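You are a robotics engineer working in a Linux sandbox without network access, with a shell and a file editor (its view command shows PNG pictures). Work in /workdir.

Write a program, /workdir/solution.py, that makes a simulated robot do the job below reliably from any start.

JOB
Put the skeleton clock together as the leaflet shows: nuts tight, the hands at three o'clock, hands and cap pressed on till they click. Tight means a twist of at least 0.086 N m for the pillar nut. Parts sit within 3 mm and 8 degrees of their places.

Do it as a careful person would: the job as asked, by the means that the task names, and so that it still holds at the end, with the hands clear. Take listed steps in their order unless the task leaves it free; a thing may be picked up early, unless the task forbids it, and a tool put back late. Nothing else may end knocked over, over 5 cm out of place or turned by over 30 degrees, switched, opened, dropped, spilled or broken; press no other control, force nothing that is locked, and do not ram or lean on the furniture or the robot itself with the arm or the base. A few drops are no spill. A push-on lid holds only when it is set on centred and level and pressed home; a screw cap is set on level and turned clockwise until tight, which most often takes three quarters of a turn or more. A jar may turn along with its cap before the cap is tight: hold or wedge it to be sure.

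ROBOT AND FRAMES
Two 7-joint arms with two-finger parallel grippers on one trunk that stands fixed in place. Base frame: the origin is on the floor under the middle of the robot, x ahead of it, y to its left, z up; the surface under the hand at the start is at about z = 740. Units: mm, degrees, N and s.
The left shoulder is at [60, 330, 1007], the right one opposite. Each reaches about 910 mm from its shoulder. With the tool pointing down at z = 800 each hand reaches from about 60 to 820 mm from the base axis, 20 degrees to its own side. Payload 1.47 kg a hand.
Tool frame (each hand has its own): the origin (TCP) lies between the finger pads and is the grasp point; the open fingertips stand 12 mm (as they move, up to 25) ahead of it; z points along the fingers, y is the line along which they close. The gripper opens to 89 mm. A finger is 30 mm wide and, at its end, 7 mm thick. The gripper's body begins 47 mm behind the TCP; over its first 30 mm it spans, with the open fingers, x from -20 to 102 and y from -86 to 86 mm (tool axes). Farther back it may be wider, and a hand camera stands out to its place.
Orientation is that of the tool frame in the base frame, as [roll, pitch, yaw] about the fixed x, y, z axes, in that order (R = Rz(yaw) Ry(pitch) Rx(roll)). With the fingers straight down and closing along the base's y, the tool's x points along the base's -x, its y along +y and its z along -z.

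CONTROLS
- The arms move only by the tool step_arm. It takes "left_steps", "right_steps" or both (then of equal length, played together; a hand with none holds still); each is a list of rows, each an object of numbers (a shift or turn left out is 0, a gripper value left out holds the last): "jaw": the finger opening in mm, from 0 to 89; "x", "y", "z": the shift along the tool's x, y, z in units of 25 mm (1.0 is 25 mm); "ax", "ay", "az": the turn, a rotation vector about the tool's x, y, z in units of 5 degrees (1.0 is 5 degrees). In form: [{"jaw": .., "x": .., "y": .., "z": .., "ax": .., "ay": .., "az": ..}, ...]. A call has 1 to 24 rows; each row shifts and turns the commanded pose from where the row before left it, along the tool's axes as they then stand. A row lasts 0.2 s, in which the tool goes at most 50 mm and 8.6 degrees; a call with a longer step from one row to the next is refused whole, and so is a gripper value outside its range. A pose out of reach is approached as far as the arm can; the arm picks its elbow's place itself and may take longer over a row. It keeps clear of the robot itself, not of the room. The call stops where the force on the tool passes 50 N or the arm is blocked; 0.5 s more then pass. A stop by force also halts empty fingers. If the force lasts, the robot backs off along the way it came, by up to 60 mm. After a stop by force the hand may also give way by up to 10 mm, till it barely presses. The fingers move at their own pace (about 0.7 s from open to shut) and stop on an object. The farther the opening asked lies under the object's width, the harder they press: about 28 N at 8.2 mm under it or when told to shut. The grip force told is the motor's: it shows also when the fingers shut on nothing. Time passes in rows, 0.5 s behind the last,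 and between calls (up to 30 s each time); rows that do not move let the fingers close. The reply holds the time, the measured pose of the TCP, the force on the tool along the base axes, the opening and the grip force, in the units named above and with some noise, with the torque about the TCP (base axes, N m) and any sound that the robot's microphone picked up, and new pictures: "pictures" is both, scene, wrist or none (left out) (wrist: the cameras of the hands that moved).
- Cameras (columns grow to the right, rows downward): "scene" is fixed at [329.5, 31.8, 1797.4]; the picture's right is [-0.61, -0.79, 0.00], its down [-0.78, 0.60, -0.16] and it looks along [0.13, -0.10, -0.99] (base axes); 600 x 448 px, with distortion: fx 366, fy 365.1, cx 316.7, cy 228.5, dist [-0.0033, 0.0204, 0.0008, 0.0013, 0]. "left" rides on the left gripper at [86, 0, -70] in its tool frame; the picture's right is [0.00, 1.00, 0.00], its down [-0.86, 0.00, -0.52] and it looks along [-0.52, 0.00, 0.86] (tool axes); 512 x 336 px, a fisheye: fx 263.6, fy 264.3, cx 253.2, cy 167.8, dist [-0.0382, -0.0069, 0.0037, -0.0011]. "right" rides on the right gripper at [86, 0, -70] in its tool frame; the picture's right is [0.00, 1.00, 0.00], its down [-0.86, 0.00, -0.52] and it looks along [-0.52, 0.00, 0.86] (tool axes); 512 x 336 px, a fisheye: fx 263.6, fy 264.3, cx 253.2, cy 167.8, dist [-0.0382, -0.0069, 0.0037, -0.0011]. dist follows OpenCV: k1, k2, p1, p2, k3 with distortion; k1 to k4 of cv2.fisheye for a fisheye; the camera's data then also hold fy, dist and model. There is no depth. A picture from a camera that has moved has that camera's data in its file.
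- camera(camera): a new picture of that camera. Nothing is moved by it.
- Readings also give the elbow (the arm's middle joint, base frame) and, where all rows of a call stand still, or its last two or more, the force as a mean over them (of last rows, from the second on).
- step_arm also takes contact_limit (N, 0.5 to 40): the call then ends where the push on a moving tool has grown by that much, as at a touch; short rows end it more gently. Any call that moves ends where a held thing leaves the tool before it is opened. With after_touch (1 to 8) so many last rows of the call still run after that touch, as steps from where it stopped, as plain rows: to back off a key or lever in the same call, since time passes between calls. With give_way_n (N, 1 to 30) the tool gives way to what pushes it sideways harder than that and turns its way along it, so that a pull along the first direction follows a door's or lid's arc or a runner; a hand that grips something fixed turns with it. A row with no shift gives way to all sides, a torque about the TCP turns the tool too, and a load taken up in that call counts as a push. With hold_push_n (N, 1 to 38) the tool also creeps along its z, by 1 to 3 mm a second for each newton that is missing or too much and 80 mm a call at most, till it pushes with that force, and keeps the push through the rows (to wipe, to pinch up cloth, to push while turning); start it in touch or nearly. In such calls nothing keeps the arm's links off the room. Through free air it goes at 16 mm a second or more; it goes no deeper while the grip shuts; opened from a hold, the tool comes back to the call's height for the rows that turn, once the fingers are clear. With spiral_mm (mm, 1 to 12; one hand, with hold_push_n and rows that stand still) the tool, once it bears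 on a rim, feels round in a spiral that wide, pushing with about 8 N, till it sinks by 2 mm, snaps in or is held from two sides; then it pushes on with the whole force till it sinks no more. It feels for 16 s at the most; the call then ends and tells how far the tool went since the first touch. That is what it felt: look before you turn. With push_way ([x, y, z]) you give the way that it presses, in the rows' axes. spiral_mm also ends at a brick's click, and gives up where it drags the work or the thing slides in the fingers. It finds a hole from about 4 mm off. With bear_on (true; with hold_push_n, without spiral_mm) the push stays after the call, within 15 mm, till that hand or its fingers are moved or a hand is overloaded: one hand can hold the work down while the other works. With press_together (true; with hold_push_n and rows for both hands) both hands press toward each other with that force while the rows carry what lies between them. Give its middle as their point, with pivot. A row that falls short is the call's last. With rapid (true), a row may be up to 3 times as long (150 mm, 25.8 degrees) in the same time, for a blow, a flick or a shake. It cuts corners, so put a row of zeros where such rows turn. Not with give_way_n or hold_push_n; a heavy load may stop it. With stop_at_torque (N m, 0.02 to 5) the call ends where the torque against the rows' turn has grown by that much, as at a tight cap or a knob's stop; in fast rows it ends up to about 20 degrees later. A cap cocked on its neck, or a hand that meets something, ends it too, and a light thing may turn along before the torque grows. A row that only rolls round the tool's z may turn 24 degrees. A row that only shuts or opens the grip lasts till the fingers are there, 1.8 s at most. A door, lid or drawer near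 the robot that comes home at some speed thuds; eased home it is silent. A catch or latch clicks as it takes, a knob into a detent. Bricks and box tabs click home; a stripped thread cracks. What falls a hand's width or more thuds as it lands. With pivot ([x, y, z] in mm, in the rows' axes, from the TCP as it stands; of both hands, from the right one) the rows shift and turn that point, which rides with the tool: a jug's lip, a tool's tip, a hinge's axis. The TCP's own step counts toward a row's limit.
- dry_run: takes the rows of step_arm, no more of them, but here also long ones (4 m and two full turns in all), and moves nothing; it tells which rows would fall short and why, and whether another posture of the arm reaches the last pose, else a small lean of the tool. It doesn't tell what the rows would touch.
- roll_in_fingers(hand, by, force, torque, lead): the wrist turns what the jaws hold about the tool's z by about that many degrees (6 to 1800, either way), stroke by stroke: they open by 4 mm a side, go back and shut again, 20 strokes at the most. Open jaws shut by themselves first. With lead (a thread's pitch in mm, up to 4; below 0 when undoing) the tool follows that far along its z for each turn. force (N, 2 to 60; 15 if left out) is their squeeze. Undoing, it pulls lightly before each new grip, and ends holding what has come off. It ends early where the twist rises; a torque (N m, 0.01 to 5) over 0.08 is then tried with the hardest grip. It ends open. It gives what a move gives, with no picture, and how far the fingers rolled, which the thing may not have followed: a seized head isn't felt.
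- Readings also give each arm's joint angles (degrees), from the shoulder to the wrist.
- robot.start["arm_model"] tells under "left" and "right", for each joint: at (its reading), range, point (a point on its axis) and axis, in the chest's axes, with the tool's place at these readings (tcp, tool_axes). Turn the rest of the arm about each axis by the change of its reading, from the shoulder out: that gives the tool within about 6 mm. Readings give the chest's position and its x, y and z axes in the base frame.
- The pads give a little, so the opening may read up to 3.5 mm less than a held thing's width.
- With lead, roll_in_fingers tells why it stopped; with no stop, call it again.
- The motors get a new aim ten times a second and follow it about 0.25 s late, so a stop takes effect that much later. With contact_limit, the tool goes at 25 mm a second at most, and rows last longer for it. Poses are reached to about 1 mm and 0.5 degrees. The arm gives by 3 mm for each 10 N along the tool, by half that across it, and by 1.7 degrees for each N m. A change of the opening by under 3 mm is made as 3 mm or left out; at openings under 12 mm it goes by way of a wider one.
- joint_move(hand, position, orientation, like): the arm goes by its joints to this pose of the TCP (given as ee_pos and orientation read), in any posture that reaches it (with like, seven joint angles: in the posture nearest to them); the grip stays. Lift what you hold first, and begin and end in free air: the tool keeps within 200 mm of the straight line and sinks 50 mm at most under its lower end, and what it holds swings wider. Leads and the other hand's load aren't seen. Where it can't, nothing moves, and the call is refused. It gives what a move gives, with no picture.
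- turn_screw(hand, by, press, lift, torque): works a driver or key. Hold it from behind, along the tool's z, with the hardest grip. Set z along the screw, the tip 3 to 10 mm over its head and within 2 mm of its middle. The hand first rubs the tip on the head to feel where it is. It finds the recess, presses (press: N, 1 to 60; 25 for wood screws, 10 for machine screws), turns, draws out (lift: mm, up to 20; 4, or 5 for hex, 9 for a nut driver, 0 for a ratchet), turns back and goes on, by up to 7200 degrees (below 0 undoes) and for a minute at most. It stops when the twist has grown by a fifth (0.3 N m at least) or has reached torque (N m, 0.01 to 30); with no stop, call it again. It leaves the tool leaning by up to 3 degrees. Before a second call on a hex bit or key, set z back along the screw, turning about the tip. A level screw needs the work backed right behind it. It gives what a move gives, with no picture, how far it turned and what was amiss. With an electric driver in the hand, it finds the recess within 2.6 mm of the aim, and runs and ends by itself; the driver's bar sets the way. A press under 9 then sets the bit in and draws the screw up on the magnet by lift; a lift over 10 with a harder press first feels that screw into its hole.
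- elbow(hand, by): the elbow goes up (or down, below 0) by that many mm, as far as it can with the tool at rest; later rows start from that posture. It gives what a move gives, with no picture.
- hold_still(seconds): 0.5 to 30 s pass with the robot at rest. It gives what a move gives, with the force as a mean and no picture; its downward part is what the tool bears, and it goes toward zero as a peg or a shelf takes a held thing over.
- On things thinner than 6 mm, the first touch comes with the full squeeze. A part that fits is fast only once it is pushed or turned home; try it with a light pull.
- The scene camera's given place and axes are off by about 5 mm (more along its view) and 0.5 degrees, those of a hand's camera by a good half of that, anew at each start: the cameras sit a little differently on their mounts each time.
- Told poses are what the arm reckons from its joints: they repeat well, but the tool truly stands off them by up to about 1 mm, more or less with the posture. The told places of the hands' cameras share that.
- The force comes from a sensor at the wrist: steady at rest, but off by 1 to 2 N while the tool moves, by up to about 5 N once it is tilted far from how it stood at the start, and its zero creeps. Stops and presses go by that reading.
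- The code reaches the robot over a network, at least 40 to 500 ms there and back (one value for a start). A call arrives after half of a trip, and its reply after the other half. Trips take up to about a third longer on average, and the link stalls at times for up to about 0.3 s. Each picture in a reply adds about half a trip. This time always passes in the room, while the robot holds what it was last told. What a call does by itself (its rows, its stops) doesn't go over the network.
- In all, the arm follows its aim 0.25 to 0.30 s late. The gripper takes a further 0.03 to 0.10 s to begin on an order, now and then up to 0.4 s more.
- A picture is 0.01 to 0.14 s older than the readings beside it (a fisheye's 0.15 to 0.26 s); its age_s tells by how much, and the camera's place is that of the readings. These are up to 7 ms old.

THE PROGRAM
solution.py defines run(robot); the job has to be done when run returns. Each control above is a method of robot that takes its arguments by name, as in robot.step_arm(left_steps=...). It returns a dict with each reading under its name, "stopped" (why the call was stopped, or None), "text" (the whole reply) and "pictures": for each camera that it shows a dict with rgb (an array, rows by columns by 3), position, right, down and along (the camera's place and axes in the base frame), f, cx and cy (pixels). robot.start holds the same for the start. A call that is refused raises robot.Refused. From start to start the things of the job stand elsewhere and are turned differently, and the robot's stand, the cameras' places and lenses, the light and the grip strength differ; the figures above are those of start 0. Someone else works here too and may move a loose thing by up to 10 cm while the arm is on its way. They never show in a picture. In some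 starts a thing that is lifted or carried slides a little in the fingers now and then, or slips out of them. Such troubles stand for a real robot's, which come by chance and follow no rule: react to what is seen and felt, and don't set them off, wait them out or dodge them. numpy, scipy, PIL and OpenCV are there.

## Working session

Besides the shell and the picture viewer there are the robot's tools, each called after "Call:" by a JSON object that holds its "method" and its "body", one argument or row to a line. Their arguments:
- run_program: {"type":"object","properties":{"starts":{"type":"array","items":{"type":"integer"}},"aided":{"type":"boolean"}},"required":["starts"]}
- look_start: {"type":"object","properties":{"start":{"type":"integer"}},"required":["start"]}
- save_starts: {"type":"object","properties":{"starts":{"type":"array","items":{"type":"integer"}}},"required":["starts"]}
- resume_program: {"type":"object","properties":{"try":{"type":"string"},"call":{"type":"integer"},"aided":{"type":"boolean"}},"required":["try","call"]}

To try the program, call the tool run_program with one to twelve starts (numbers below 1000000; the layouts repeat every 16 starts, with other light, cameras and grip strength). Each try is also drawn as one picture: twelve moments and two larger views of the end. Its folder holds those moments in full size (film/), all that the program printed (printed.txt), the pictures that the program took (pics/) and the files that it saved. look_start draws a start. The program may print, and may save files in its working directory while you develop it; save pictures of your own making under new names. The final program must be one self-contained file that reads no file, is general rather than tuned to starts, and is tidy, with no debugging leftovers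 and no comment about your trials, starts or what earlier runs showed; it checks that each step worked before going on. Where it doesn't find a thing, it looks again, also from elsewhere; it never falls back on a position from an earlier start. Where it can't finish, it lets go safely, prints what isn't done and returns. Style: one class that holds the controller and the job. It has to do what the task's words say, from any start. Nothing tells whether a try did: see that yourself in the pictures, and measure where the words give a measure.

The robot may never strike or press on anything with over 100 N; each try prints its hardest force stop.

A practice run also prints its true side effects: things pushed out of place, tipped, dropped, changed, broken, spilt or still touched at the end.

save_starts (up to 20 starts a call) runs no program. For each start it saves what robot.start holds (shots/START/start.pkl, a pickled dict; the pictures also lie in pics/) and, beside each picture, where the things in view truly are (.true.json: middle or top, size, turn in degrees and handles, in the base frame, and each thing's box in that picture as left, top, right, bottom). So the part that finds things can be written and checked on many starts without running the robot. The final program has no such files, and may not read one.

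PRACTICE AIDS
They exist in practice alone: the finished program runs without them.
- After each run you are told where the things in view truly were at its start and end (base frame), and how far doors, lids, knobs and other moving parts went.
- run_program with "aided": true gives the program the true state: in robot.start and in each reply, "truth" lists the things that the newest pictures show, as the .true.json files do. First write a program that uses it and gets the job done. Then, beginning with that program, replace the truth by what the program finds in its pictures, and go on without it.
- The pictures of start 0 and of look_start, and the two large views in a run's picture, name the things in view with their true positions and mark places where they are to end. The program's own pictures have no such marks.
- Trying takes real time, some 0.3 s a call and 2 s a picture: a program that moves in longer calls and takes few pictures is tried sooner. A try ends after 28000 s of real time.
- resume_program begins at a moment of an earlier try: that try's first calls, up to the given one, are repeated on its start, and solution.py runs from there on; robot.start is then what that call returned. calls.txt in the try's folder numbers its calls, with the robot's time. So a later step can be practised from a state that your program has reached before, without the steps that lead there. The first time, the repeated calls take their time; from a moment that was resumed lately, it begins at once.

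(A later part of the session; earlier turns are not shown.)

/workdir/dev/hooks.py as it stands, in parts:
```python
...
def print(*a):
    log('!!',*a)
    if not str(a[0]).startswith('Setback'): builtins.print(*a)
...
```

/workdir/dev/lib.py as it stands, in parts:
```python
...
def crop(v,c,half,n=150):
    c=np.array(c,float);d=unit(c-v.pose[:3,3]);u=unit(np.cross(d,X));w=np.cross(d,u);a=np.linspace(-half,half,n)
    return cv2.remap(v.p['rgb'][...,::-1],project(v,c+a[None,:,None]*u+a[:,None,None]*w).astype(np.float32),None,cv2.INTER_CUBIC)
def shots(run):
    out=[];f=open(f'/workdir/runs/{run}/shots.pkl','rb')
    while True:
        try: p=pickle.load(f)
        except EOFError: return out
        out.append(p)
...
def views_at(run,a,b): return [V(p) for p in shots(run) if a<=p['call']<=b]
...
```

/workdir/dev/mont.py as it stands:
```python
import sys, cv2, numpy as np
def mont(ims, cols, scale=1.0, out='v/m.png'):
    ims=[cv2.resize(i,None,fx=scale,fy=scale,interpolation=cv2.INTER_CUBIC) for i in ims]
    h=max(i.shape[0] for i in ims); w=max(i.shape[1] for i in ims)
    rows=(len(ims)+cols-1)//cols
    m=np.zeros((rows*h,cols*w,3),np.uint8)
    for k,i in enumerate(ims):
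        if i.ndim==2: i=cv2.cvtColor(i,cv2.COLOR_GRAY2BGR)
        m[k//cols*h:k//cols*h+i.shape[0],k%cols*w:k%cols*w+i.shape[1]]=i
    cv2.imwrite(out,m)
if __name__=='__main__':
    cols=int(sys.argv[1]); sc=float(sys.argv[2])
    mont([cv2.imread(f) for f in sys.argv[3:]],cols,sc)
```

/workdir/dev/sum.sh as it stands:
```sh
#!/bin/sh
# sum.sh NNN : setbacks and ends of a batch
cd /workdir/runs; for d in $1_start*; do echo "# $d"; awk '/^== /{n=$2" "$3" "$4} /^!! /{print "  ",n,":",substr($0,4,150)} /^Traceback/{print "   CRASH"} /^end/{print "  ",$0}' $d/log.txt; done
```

```bash
cd /workdir; awk '/^== great/{f=1} f' runs/019_start16/log.txt | cut -c1-330 | head -40; echo; awk '/^== escape/{f=1} f' runs/019_start22/log.txt | cut -c1-250 | grep -v "^     " | head -60
```

```text
== great wheel [c114 t270 cpu45]
  examine great wheel [731.1  68.6 740. ] y-0.1 t0.0 s0.68 (err [ 0. -0.  0.] y-179.0 t0)
    joints park [c116 t276 cpu45] J[20, -49, -15, 149, -12, 79, 13] side -79 ez 1237
   -> left great wheel [731.2  68.1 739.5] y-20.2 t0.0 s0.67 (err [ 0. -1. -0.] y-179.0 t0) [c123 t293 cpu49] J[34, 54, -21, 61, 16, 61, 74] side -35 ez 1138
  grasp great wheel left w 12.0 jaw 28.0 tilt 12 roll -7 cost 1.4
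    grasp c125 [ 0.3 -0.1 -0. ] [0.  0.1 0.4] s0.71 L544
   held 11.9 [-0.2 -0.8 -0.6] [-0.1  0.1  0.3]
  place [ 365.  -254.6  740. ] y-52.6 t0.1 tool tilt 12 roll 3
!! Setback: the arm fell short of its goal
  recover [c131 t318 cpu51] [ 368.7 -250.3  904.4] y-69.5 t167.0 11.9 J[55, 31, 8, 90, -3, 47, 3] side 14 ez 1233 ['left hand out of reach, approached as far as the arm can: row 15 (row 15: the arm would meet the other arm; short by 7.0 mm and 0.0 degrees)', "left joints allow a turn about the tool's z of: [200.0, -200.0]"]
  place [ 365.  -254.6  740. ] y-52.6 t0.1 tool tilt 12 roll 3
== great wheel [c138 t333 cpu51]
  examine great wheel [ 365.2 -254.8  740. ] y-52.7 t0.0 s0.67 (err [ 0. -1.  1.] y150.0 t0)
!! Setback: the arm fell short of its goal
  recover [c139 t335 cpu51] [ 360.5 -246.1  830.7] y-56.6 t170.6 88.9 J[60, 37, 3, 91, -4, 43, 23] side 7 ez 1211 ['left hand out of reach, approached as far as the arm can: row 3 (row 3: the arm would meet the other arm; short by 1.0 mm and 5.0 degrees)', "left joints allow a turn about the tool's z of: [50.0, -170.0]"]
== great wheel [c139 t335 cpu51]
  examine great wheel [ 365.2 -254.8  740. ] y-52.7 t0.0 s0.67 (err [ 0. -1.  1.] y150.0 t0)
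!! Setback: the arm fell short of its goal
  recover [c140 t336 cpu51] [ 360.4 -246.4  831.2] y-56.6 t170.5 88.9 J[60, 37, 3, 91, -4, 43, 23] side 7 ez 1211 ['left hand out of reach, approached as far as the arm can: row 1 (row 1: the arm would meet the other arm; short by 2.0 mm and 7.0 degrees)', "left joints allow a turn about the tool's z of: [50.0, -170.0]"]
== great wheel [c140 t336 cpu51]
  examine great wheel [ 365.2 -254.8  740. ] y-52.7 t0.0 s0.67 (err [ 0. -1.  1.] y150.0 t0)
!! Setback: the arm fell short of its goal
  recover [c141 t337 cpu51] [ 360.5 -246.4  831.2] y-56.7 t170.6 88.9 J[60, 37, 3, 91, -4, 43, 23] side 7 ez 1211 ['left hand out of reach, approached as far as the arm can: row 1 (row 1: the arm would meet the other arm; short by 2.0 mm and 8.0 degrees)', "left joints allow a turn about the tool's z of: [50.0, -170.0]"]
== great wheel [c141 t337 cpu51]
  examine great wheel [ 365.2 -254.8  740. ] y-52.7 t0.0 s0.67 (err [ 0. -1.  1.] y150.0 t0)
!! Setback: the arm fell short of its goal
  recover [c142 t338 cpu51] [ 360.4 -246.4  831.2] y-56.7 t170.6 88.9 J[60, 37, 3, 91, -4, 43, 23] side 7 ez 1211 ['left hand out of reach, approached as far as the arm can: row 1 (row 1: the arm would meet the other arm; short by 2.0 mm and 8.0 degrees)', "left joints allow a turn about the tool's z of: [50.0, -170.0]"]
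== great wheel [c142 t338 cpu51]
  examine great wheel [ 365.2 -254.8  740. ] y-52.7 t0.0 s0.67 (err [ 0. -1.  1.] y150.0 t0)
!! Setback: the arm fell short of its goal
  recover [c143 t339 cpu51] [ 360.4 -246.4  831.2] y-56.6 t170.5 88.9 J[60, 37, 3, 91, -4, 43, 23] side 7 ez 1211 ['left hand out of reach, approached as far as the arm can: row 1 (row 1: the arm would meet the other arm; short by 2.0 mm and 8.0 degrees)', "left joints allow a turn about the tool's z of: [50.0, -170.0]"]
== great wheel [c143 t339 cpu52]
  examine great wheel [ 365.2 -254.8  740. ] y-52.7 t0.0 s0.67 (err [ 0. -1.  1.] y150.0 t0)
!! Setback: the arm fell short of its goal
  recover [c144 t341 cpu52] [ 360.5 -246.3  831.2] y-56.6 t170.5 88.9 J[60, 37, 3, 91, -4, 43, 23] side 7 ez 1211 ['left hand out of reach, approached as far as the arm can: row 1 (row 1: the arm would meet the other arm; short by 2.0 mm and 8.0 degrees)', "left joints allow a turn about the tool's z of: [50.0, -170.0]"]
end [c144 t341 cpu52]

== escape wheel [c196 t413 cpu82]
  examine escape wheel [ 693.  -131.4  748.3] y-0.3 t0.0 s0.54 (err [-0. -1.  1.] y-84.0 t0)
    joints park [c198 t417 cpu82] J[-23, -49, 16, 149, 13, 79, -14] side -85 ez 1237
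   -> right escape wheel [ 693.1 -130.8  748. ] y-35.8 t0.0 s0.54 (err [ 0. -1.  0.] y-84.0 t0) [c205 t431 cpu84] J[35, 48, -25, 72, 17, 64, 72] side 48 ez 1170
  grasp escape wheel right w 12.0 jaw 28.0 tilt 0 roll -3 cost 2.0
    grasp c207 [ 0.4 -0.   0. ] [-0.   0.  -0.3] s0.54 L346
   held 12.1 [ 0.2  0.2 -0.9] [0.4 0.1 0.4]
  place [ 447.8 -180.5  740. ] y-19.7 t0.1 tool tilt 0 roll 9
== escape wheel [c217 t456 cpu86]
  examine escape wheel [ 447.6 -180.   740. ] y-19.7 t0.0 s0.54 (err [ 0. -1.  1.] y-68.0 t0)
   -> right escape wheel [ 447.2 -180.1  739.8] y-19.5 t0.0 s0.59 (err [ 0. -1.  0.] y-68.0 t0) [c223 t468 cpu88] J[24, 1, -2, 139, -5, 39, 85] side -1 ez 1299
  grasp escape wheel left w 12 jaw 28 tilt 0 roll 3 cost 0.0
    joints park [c224 t472 cpu88] J[26, -51, -19, 150, -15, 79, 16] side -101 ez 1231
    grasp c227 [0.4 0.7 0. ] [-0. -0.  0.] s0.01 L356
!! Setback: the escape wheel has moved
  recover [c227 t478 cpu88] [ 446.5 -180.2  839.5] y-49.4 t179.7 37.6 J[35, 44, 26, 80, -20, 62, 14] side 52 ez 1186 ["left joints allow a turn about the tool's z of: [200.0, -180.0]"]
== escape wheel [c227 t478 cpu88]
  examine escape wheel [ 447.2 -180.1  739.8] y-19.5 t0.0 s0.59 (err [-61. -49.   2.] y-40.0 t132)
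   -> left None [c233 t489 cpu93] J[23, 48, 41, 80, -30, 63, -65] side 85 ez 1174
  examine escape wheel [ 498.4 -138.3  770.3] y38.4 t133.7 s0.36 (err [ 1.  1. -0.] y-40.0 t132)
   -> left escape wheel [ 497.4 -138.6  769.9] y38.4 t133.5 s0.37 (err [ 1.  1. -1.] y-40.0 t132) [c239 t504 cpu96] J[41, 41, 7, 80, -9, 59, 86] side 16 ez 1194
  grasp escape wheel left w 12.0 jaw 28.0 tilt 38 roll 71 cost 20.5
    grasp c241 [-0.3 -2.   0. ] [-0.   0.   1.2] s0.36 L476
   held 12.1 [-0.4 -0.2  0.6] [0.  0.  1.8]
  place [ 441.9 -170.6  755.3] y-59.7 t36.0 tool tilt 60 roll -12
!! Setback: the robot refused step_arm: row 1 steps farther than a row can; nothing moved
  recover [c246 t521 cpu99] [ 508.6 -131.6  830.1] y-140.4 t142.5 12.1 J[20, 54, 22, 68, 19, 72, 67] side 37 ez 1141 ["left joints allow a turn about the tool's z of: [270.0, -120.0]"]
  place [ 441.9 -170.6  755.3] y-59.7 t36.0 tool tilt 60 roll -12
!! Setback: the robot refused step_arm: row 1 steps farther than a row can; nothing moved
  place [ 441.9 -170.6  755.3] y-59.7 t36.0 tool tilt 60 roll -12
!! Setback: the robot refused step_arm: row 1 steps farther than a row can; nothing moved
  place [ 441.9 -170.6  755.3] y-59.7 t36.0 tool tilt 60 roll -12
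!! Setback: the robot refused step_arm: row 1 steps farther than a row can; nothing moved
== escape wheel [c251 t534 cpu100]
  examine escape wheel [ 498.2 -140.2  771. ] y39.6 t133.5 s0.37 (err [ 1. -3.  1.] y-34.0 t131)
   -> left escape wheel [ 496.  -134.9  769.6] y31.4 t132.2 s0.35 (err [ 0.  1. -0.] y-34.0 t131) [c258 t545 cpu102] J[18, 48, 40, 78, -29, 63, -65] side 81 ez 1171
  grasp escape wheel left w 31.2 jaw 47.2 tilt 36 roll 64 cost 19.9
    grasp c260 [-0.3 -1.4 -0. ] [-0.   0.   1.8] s0.32 L451
   held 30.8 [-0.   0.  -1.1] [ 0.4 -0.5  0.9]
  place [ 417.  -170.6  744.5] y-60.1 t35.8 tool tilt 60 roll -9
== escape wheel [c270 t575 cpu104]
  examine escape wheel [ 416.8 -170.8  740. ] y-55.9 t0.0 s0.35 (err [-10.  13.   7.] y-165.0 t69)
    joints relax [c271 t577 cpu104] J[7, 16, 46, 144, 0, -35, -13] side 52 ez 1278
   -> left None [c278 t593 cpu108] J[64, 36, -11, 90, 4, 55, 78] side -21 ez 1215
    joints park [c295 t620 cpu108] J[0, -47, 0, 150, 0, 77, 0] side -2 ez 1245
stock [c320 t653 cpu132] 
  examine escape wheel [ 415.3 -167.9  748.3] y-56.9 t75.5 s0.35 (err [-1.  0.  0.] y-165.0 t69)
   -> right None [c326 t688 cpu137] J[27, -2, -6, 144, 4, 38, -84] side -0 ez 1301
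    joints park [c351 t729 cpu138] J[33, -52, -24, 149, -19, 81, 21] side -129 ez 1224
stock [c368 t753 cpu152] 
  examine escape wheel [ 416.1 -169.2  746.7] y-57.4 t73.2 s0.35 (err [-1. -1. -1.] y-165.0 t69)
   -> left None [c374 t781 cpu157] J[12, 61, 65, 81, -53, 72, -54] side 139 ez 1131
    joints relax [c377 t791 cpu157] J[-84, 31, 123, 135, -28, 66, 55] side 133 ez 1273
    joints park [c393 t817 cpu157] J[-24, -49, 17, 149, 13, 79, -15] side -89 ez 1236
stock [c418 t850 cpu172] 
  examine escape wheel [589.7  20.6 740. ] y0.0 t0.0 s1.00 (err [163. 205.   6.] y-165.0 t69)
   -> right None [c424 t876 cpu182] J[17, 41, 22, 83, -13, 58, -73] side -43 ez 1196
  examine escape wheel [ 845.7 -131.4  740. ] y0.0 t0.0 s1.00 (err [419.  53.   6.] y-165.0 t69)
   -> right None [c430 t897 cpu186] J[26, 57, -19, 64, 17, 36, 74] side 35 ez 1125
  examine escape wheel [ 433.7 -183.4  740. ] y0.0 t0.0 s1.00 (err [7. 1. 6.] y-165.0 t69)
```

```bash
cd /workdir; grep -h "rolled\|twist\|== pillar" runs/019_start26/log.txt | cut -c1-150 | head -50; grep -h "rolled" runs/019_start{17,18,21,23,25}/log.txt | awk '{printf "%s/%s ",$2,$3}'
```

```text
== pillar nut [c354 t760 cpu73]
    rolled 1100.0 7 [688.  162.2 833.4] y163.1 t179.2 [-0.06, 0.15, 0.0]
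    stop [c386 t953 cpu75] the twist at the wrist rose to the torque asked for [ 1.3  0.7 -0.7]
    rolled 1022.0 8 [688.8 162.3 830.6] y-127.2 t179.6 [-0.08, 0.17, 0.01]
    stop [c388 t965 cpu75] the twist at the wrist rose to the torque asked for [ 1.3  0.5 -1. ]
    rolled 2.0 2 [689.  163.4 833.7] y-138.0 t179.8 [-0.06, 0.18, 0.0]
== pillar nut [c398 t982 cpu75]
    rolled 1010.0 7 [597.6 101.1 831.7] y148.1 t179.9 [-0.1, 0.19, -0.01]
    rolled 1080.0 7 [597.3 100.8 831. ] y148.0 t179.4 [-0.01, 0.19, -0.01]
    stop [c428 t1183 cpu78] the twist at the wrist rose to the torque asked for [ 1.2  0.5 -0.8]
    rolled 64.0 3 [597.5 101.1 833.2] y-114.9 t179.9 [-0.03, 0.17, 0.0]
== pillar nut [c438 t1201 cpu78]
== pillar nut [c458 t1245 cpu82]
    rolled 1050.0 7 [590.3 212.3 835. ] y153.2 t179.1 [-0.05, 0.23, 0.0]
    rolled 1080.0 7 [591.  213.3 835.3] y152.9 t179.1 [-0.01, 0.21, 0.0]
    rolled 1080.0 7 [590.  213.4 833.9] y152.3 t179.7 [-0.04, 0.27, 0.0]
    rolled 1080.0 7 [590.8 212.9 833.5] y151.7 t179.4 [-0.02, 0.25, 0.01]
    rolled 1070.0 7 [591.1 212.7 833.7] y161.2 t179.1 [-0.02, 0.22, -0.01]
    rolled 1080.0 7 [590.3 213.6 833.5] y160.6 t179.3 [-0.06, 0.27, -0.01]
    rolled 1050.0 7 [590.9 213.  833.8] y152.2 t179.9 [-0.05, 0.25, -0.01]
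    rolled 1080.0 7 [590.4 213.4 833.4] y151.1 t179.2 [-0.04, 0.29, -0.01]
    rolled 1070.0 7 [590.1 213.  833.4] y160.4 t179.1 [-0.03, 0.26, 0.0]
    rolled 1080.0 7 [590.7 214.1 832.8] y159.8 t179.4 [-0.02, 0.32, -0.02]
    rolled 1080.0 7 [589.9 213.1 832.6] y158.8 t179.7 [-0.02, 0.34, -0.02]
    rolled 1080.0 7 [589.2 213.  833.5] y158.7 t179.7 [0.01, 0.31, -0.01]
    rolled 1050.0 7 [590.5 213.2 834.2] y152.8 t179.2 [-0.02, 0.32, 0.0]
    rolled 1080.0 7 [590.3 214.3 832.9] y152.5 t179.9 [-0.04, 0.25, -0.01]
    rolled 1080.0 7 [589.2 215.  832.5] y151.8 t179.5 [-0.02, 0.28, -0.01]
    rolled 1070.0 7 [590.3 214.7 833.9] y161.6 t179.4 [-0.03, 0.29, -0.01]
    rolled 1080.0 7 [589.4 214.3 833.3] y160.9 t179.8 [-0.09, 0.29, -0.02]
    rolled 1080.0 7 [589.6 214.9 833. ] y159.8 t179.4 [-0.05, 0.26, -0.03]
    rolled 1050.0 7 [589.3 214.5 833.9] y152.2 t179.9 [-0.04, 0.25, -0.01]
    rolled 1070.0 7 [589.8 215.8 833.6] y161.2 t179.4 [-0.08, 0.24, -0.03]
    rolled 1080.0 7 [589.1 215.3 833.3] y159.7 t179.4 [-0.09, 0.22, -0.02]
    rolled 1080.0 7 [588.4 215.1 833.8] y159.1 t179.5 [-0.09, 0.22, -0.01]
    rolled 1080.0 7 [589.  215.  834.2] y158.7 t179.8 [-0.11, 0.23, -0.01]
    rolled 1080.0 7 [588.1 214.5 833.1] y157.9 t179.7 [-0.13, 0.26, -0.01]
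    rolled 1050.0 7 [588.9 215.3 833.5] y151.9 t179.2 [-0.16, 0.27, -0.03]
    rolled 1070.0 7 [589.3 215.3 833.1] y161.1 t179.9 [-0.1, 0.32, -0.02]
    rolled 1080.0 7 [589.  214.9 832.6] y160.1 t179.7 [-0.07, 0.29, -0.02]
    rolled 1080.0 7 [588.6 213.7 832. ] y159.0 t179.6 [-0.08, 0.29, -0.02]
    rolled 1080.0 7 [587.3 215.  833.4] y158.6 t179.6 [-0.06, 0.26, -0.02]
    rolled 1080.0 7 [587.1 213.3 833.2] y158.6 t179.2 [-0.06, 0.24, -0.02]
    rolled 1050.0 7 [588.8 214.3 832.6] y152.2 t179.0 [-0.06, 0.25, -0.01]
    rolled 1080.0 7 [587.3 215.1 833.1] y152.0 t179.3 [-0.09, 0.24, -0.02]
    rolled 1080.0 7 [588.5 215.1 832.9] y151.7 t179.1 [-0.08, 0.2, -0.01]
    rolled 1070.0 7 [587.8 215.9 833.7] y161.3 t179.4 [0.0, 0.18, -0.02]
    rolled 1080.0 7 [587.6 215.8 833.9] y160.4 t179.9 [0.0, 0.21, -0.01]
    rolled 1080.0 7 [589.  215.  833.5] y159.5 t179.6 [0.0, 0.18, -0.02]
1100.0/7 1029.0/8 1.0/2 1110.0/7 1029.0/8 17.0/2 1130.0/7 1030.0/8 1.0/2 1100.0/7 1030.0/8 1.0/2 1010.0/7 1080.0/7 63.0/3 1050.0/7 1080.0/7 21.0/2 1090.0/7 1028.0/8 1.0/2 1110.0/7 1019.0/8 1.0/2 1040.0/7 1080.0/7 46.0/2 1030.0/7 1080.0/7 40.0/2 1110.0/7 1029.0/8 1.0/2 1130.0/7 1029.0/8 1.0/2 1030.0/7 1110.0/7 20.0/2 1110.0/7 1029.0/8 1.0/2 1170.0/7 1003.0/8 1.0/2 
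```

```bash
cd /workdir/dev; export OMP_NUM_THREADS=1 OPENBLAS_NUM_THREADS=1; awk '/^== pillar nut \[c438/{f=1} f' ../runs/019_start26/log.txt | grep -v rolled | cut -c1-200 | head -24; python - <<'EOF'
from lib import *
for p in shots('019_start26'):
    if p['call']>436: print(p['call'],p['tag'],[{k:v for k,v in t.items() if k in('centre','yaw','tilt')} for t in p['truth'] if t['name']=='pillar nut' and (t['centre'][1]>190 or t['centre'][2]<790 or t['centre'][2]>815)])
for r in ('019_start17','019_start21','019_start23'):
    print(r,[[(t['centre'],t['tilt']) for t in p['truth'] if t['name']=='pillar nut'] for p in shots(r) if p['tag']=='confirm' and sum(t['name']=='pillar nut' and t['centre'][2]>800 for t in p['truth'])==3][-1:])
vs=views_at('019_start26',440,444)+views_at('019_start26',460,520)
ims=[]
for v in vs[:10]:
    ts=[t for t in v.p['truth'] if t['name']=='pillar nut' and (t['centre'][1]>190 or t['centre'][2]<790 or t['centre'][2]>815)]
    if ts: ims.append(crop(v,ts[0]['centre'],25,240))
ims+=[ims[0]*0]*(-len(ims)%5)
cv2.imwrite('../v/a.png',np.vstack([np.hstack(ims[i:i+5]) for i in range(0,len(ims),5)]))
EOF
```

```text
== pillar nut [c438 t1201 cpu78]
  examine pillar nut [610.1  41.3 750.4] y-86.1 t78.7 s0.41 (err [ 0. -1.  1.] y1.0 t90)
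   -> left pillar nut [609.8  42.9 749.8] y-87.6 t89.5 s0.50 (err [ 0.  0. -0.] y1.0 t90) [c445 t1214 cpu79] J[36, 28, -8, 107, 0, 33, 81] side -14 ez 1241
  grasp pillar nut left w 20.0 jaw 28.0 tilt 30 roll -51 cost 14.5
    grasp c448 [-1.1 -0.4  0.1] [0.  0.  5.9] s0.50 L161
   held 19.2 [-0.1 -0.3 -0.5] [ 1.6  0.5 -0.5]
  place [421.2 -53.  750.4] y-59.6 t28.1 tool tilt 32 roll -18
== pillar nut [c458 t1245 cpu82]
  examine pillar nut [420.7 -53.3 740. ] y-60.0 t0.0 s0.50 (err [ 5. -3.  1.] y-8.0 t180)
    joints relax [c459 t1248 cpu82] J[-85, 15, 128, 145, -8, 14, -13] side 62 ez 1298
   -> left pillar nut [416.7 -49.3 740.1] y148.4 t0.0 s0.80 (err [1. 1. 1.] y-8.0 t180) [c466 t1265 cpu83] J[60, 21, -13, 115, 2, 44, 80] side -20 ez 1261
  grasp pillar nut left w 20 jaw 36 tilt 0 roll 0 cost 0.0
    grasp c468 [ 0.1 -0.2 -0. ] [ 0.   0.  -0.1] s0.84 L184
   held 19.2 [-1.6 -0.5 -0.2] [ 1.5  0.  -0.5]
    line_up c475 [-0.2  0.8  0.3] [ 1.2  0.6 -0. ] s0.67 L181
    clock [622.9 158.4 740.1] y-86.6 t0.1 0.51 [([622.0, 158.0], -87.0)]
    slide to 3.0: 2.8 [-0.4  0.1] [ 1.5  0.2 -0.6]
    slide to -1.5: 0.2 [0.2 0.2] [0.2 0.7 3.3]
    clock [622.9 158.2 740. ] y-86.5 t0.1 0.56 [([622.0, 158.0], -87.0)]
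    confirm c482 skew 0.0 [ 0.5 -0.3  0.4]
    slide to 3.0: 3.1 [-0.1 -0.4] [ 1.7  0.6 -0.1]
!! Setback: the nut is not tight yet
  recover [c498 t1709 cpu84] [592.2 212.4 865.9] y-27.1 t179.9 29.2 J[2, 21, 11, 108, -5, 52, -11] side 16 ez 1262 ["left joints allow a turn about the tool's z of: [190.0, -200.0]"]
    clock [622.2 158.7 740. ] y-86.7 t0.2 0.55 [([622.0, 159.0], -87.0)]
440 look_round [{'centre': [610.0, 37.0, 750.0], 'yaw': 1.0, 'tilt': 90}]
442 look_round [{'centre': [610.0, 37.0, 750.0], 'yaw': 1.0, 'tilt': 90}]
445 look_round [{'centre': [610.0, 37.0, 750.0], 'yaw': 1.0, 'tilt': 90}]
448 grasp [{'centre': [610.0, 37.0, 750.0], 'yaw': 1.0, 'tilt': 90}]
462 look_round [{'centre': [416.0, -50.0, 745.0], 'yaw': -8.0, 'tilt': 180}]
464 look_round [{'centre': [416.0, -50.0, 745.0], 'yaw': -8.0, 'tilt': 180}]
466 look_round [{'centre': [416.0, -50.0, 745.0], 'yaw': -8.0, 'tilt': 180}]
468 grasp [{'centre': [416.0, -50.0, 745.0], 'yaw': -8.0, 'tilt': 180}]
475 line_up [{'centre': [591.0, 213.0, 827.0], 'yaw': -19.0, 'tilt': 180}]
482 confirm [{'centre': [592.0, 213.0, 809.0], 'yaw': -19.0, 'tilt': 180}]
500 confirm [{'centre': [590.0, 214.0, 809.0], 'yaw': 13.0, 'tilt': 180}]
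518 confirm [{'centre': [590.0, 213.0, 809.0], 'yaw': 61.0, 'tilt': 180}]
536 confirm [{'centre': [590.0, 215.0, 809.0], 'yaw': 104.0, 'tilt': 180}]
554 confirm [{'centre': [589.0, 214.0, 809.0], 'yaw': 146.0, 'tilt': 180}]
572 confirm [{'centre': [588.0, 214.0, 809.0], 'yaw': -167.0, 'tilt': 180}]
019_start17 [[([561.0, 106.0, 809.0], 0), ([655.0, 50.0, 809.0], 0), ([562.0, -6.0, 809.0], 0)]]
019_start21 [[([620.0, 120.0, 809.0], 0), ([715.0, 66.0, 809.0], 0), ([622.0, 8.0, 809.0], 0)]]
019_start23 [[([562.0, 105.0, 809.0], 0), ([563.0, -7.0, 809.0], 0), ([656.0, 50.0, 809.0], 0)]]
```

View /workdir/v/a.png

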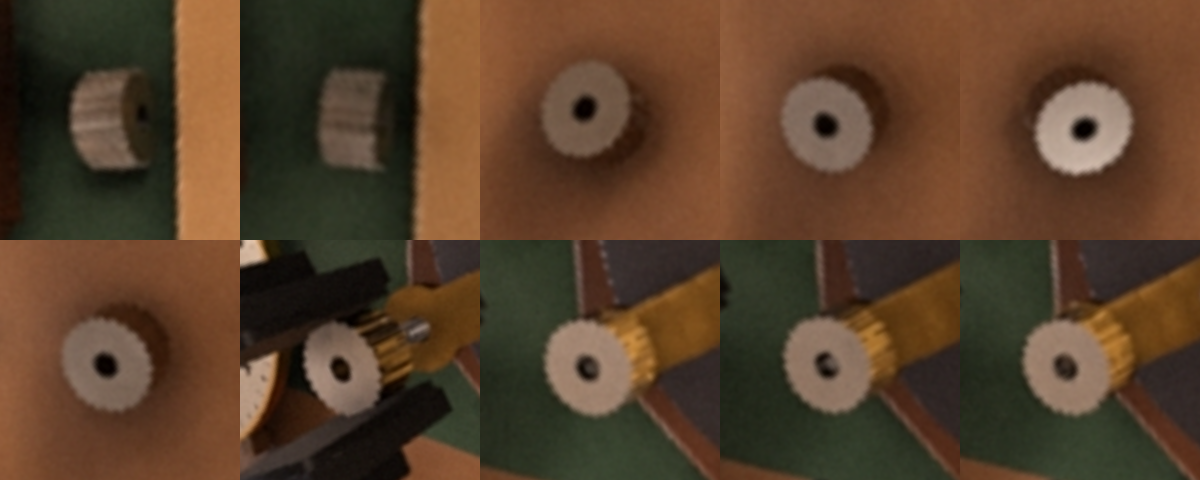

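```bash
cd /workdir; ls; wc -l src/*.py
```

```text
dev
mk.sh
pics
runs
shots
solution.py
src
start0
v
   76 src/a_geom.py
  117 src/b_arm.py
  130 src/c_shapes.py
  110 src/d_kit.py
  144 src/e_vision.py
  294 src/f_search.py
  137 src/g_plan.py
  728 src/h_job.py
 1736 total
```

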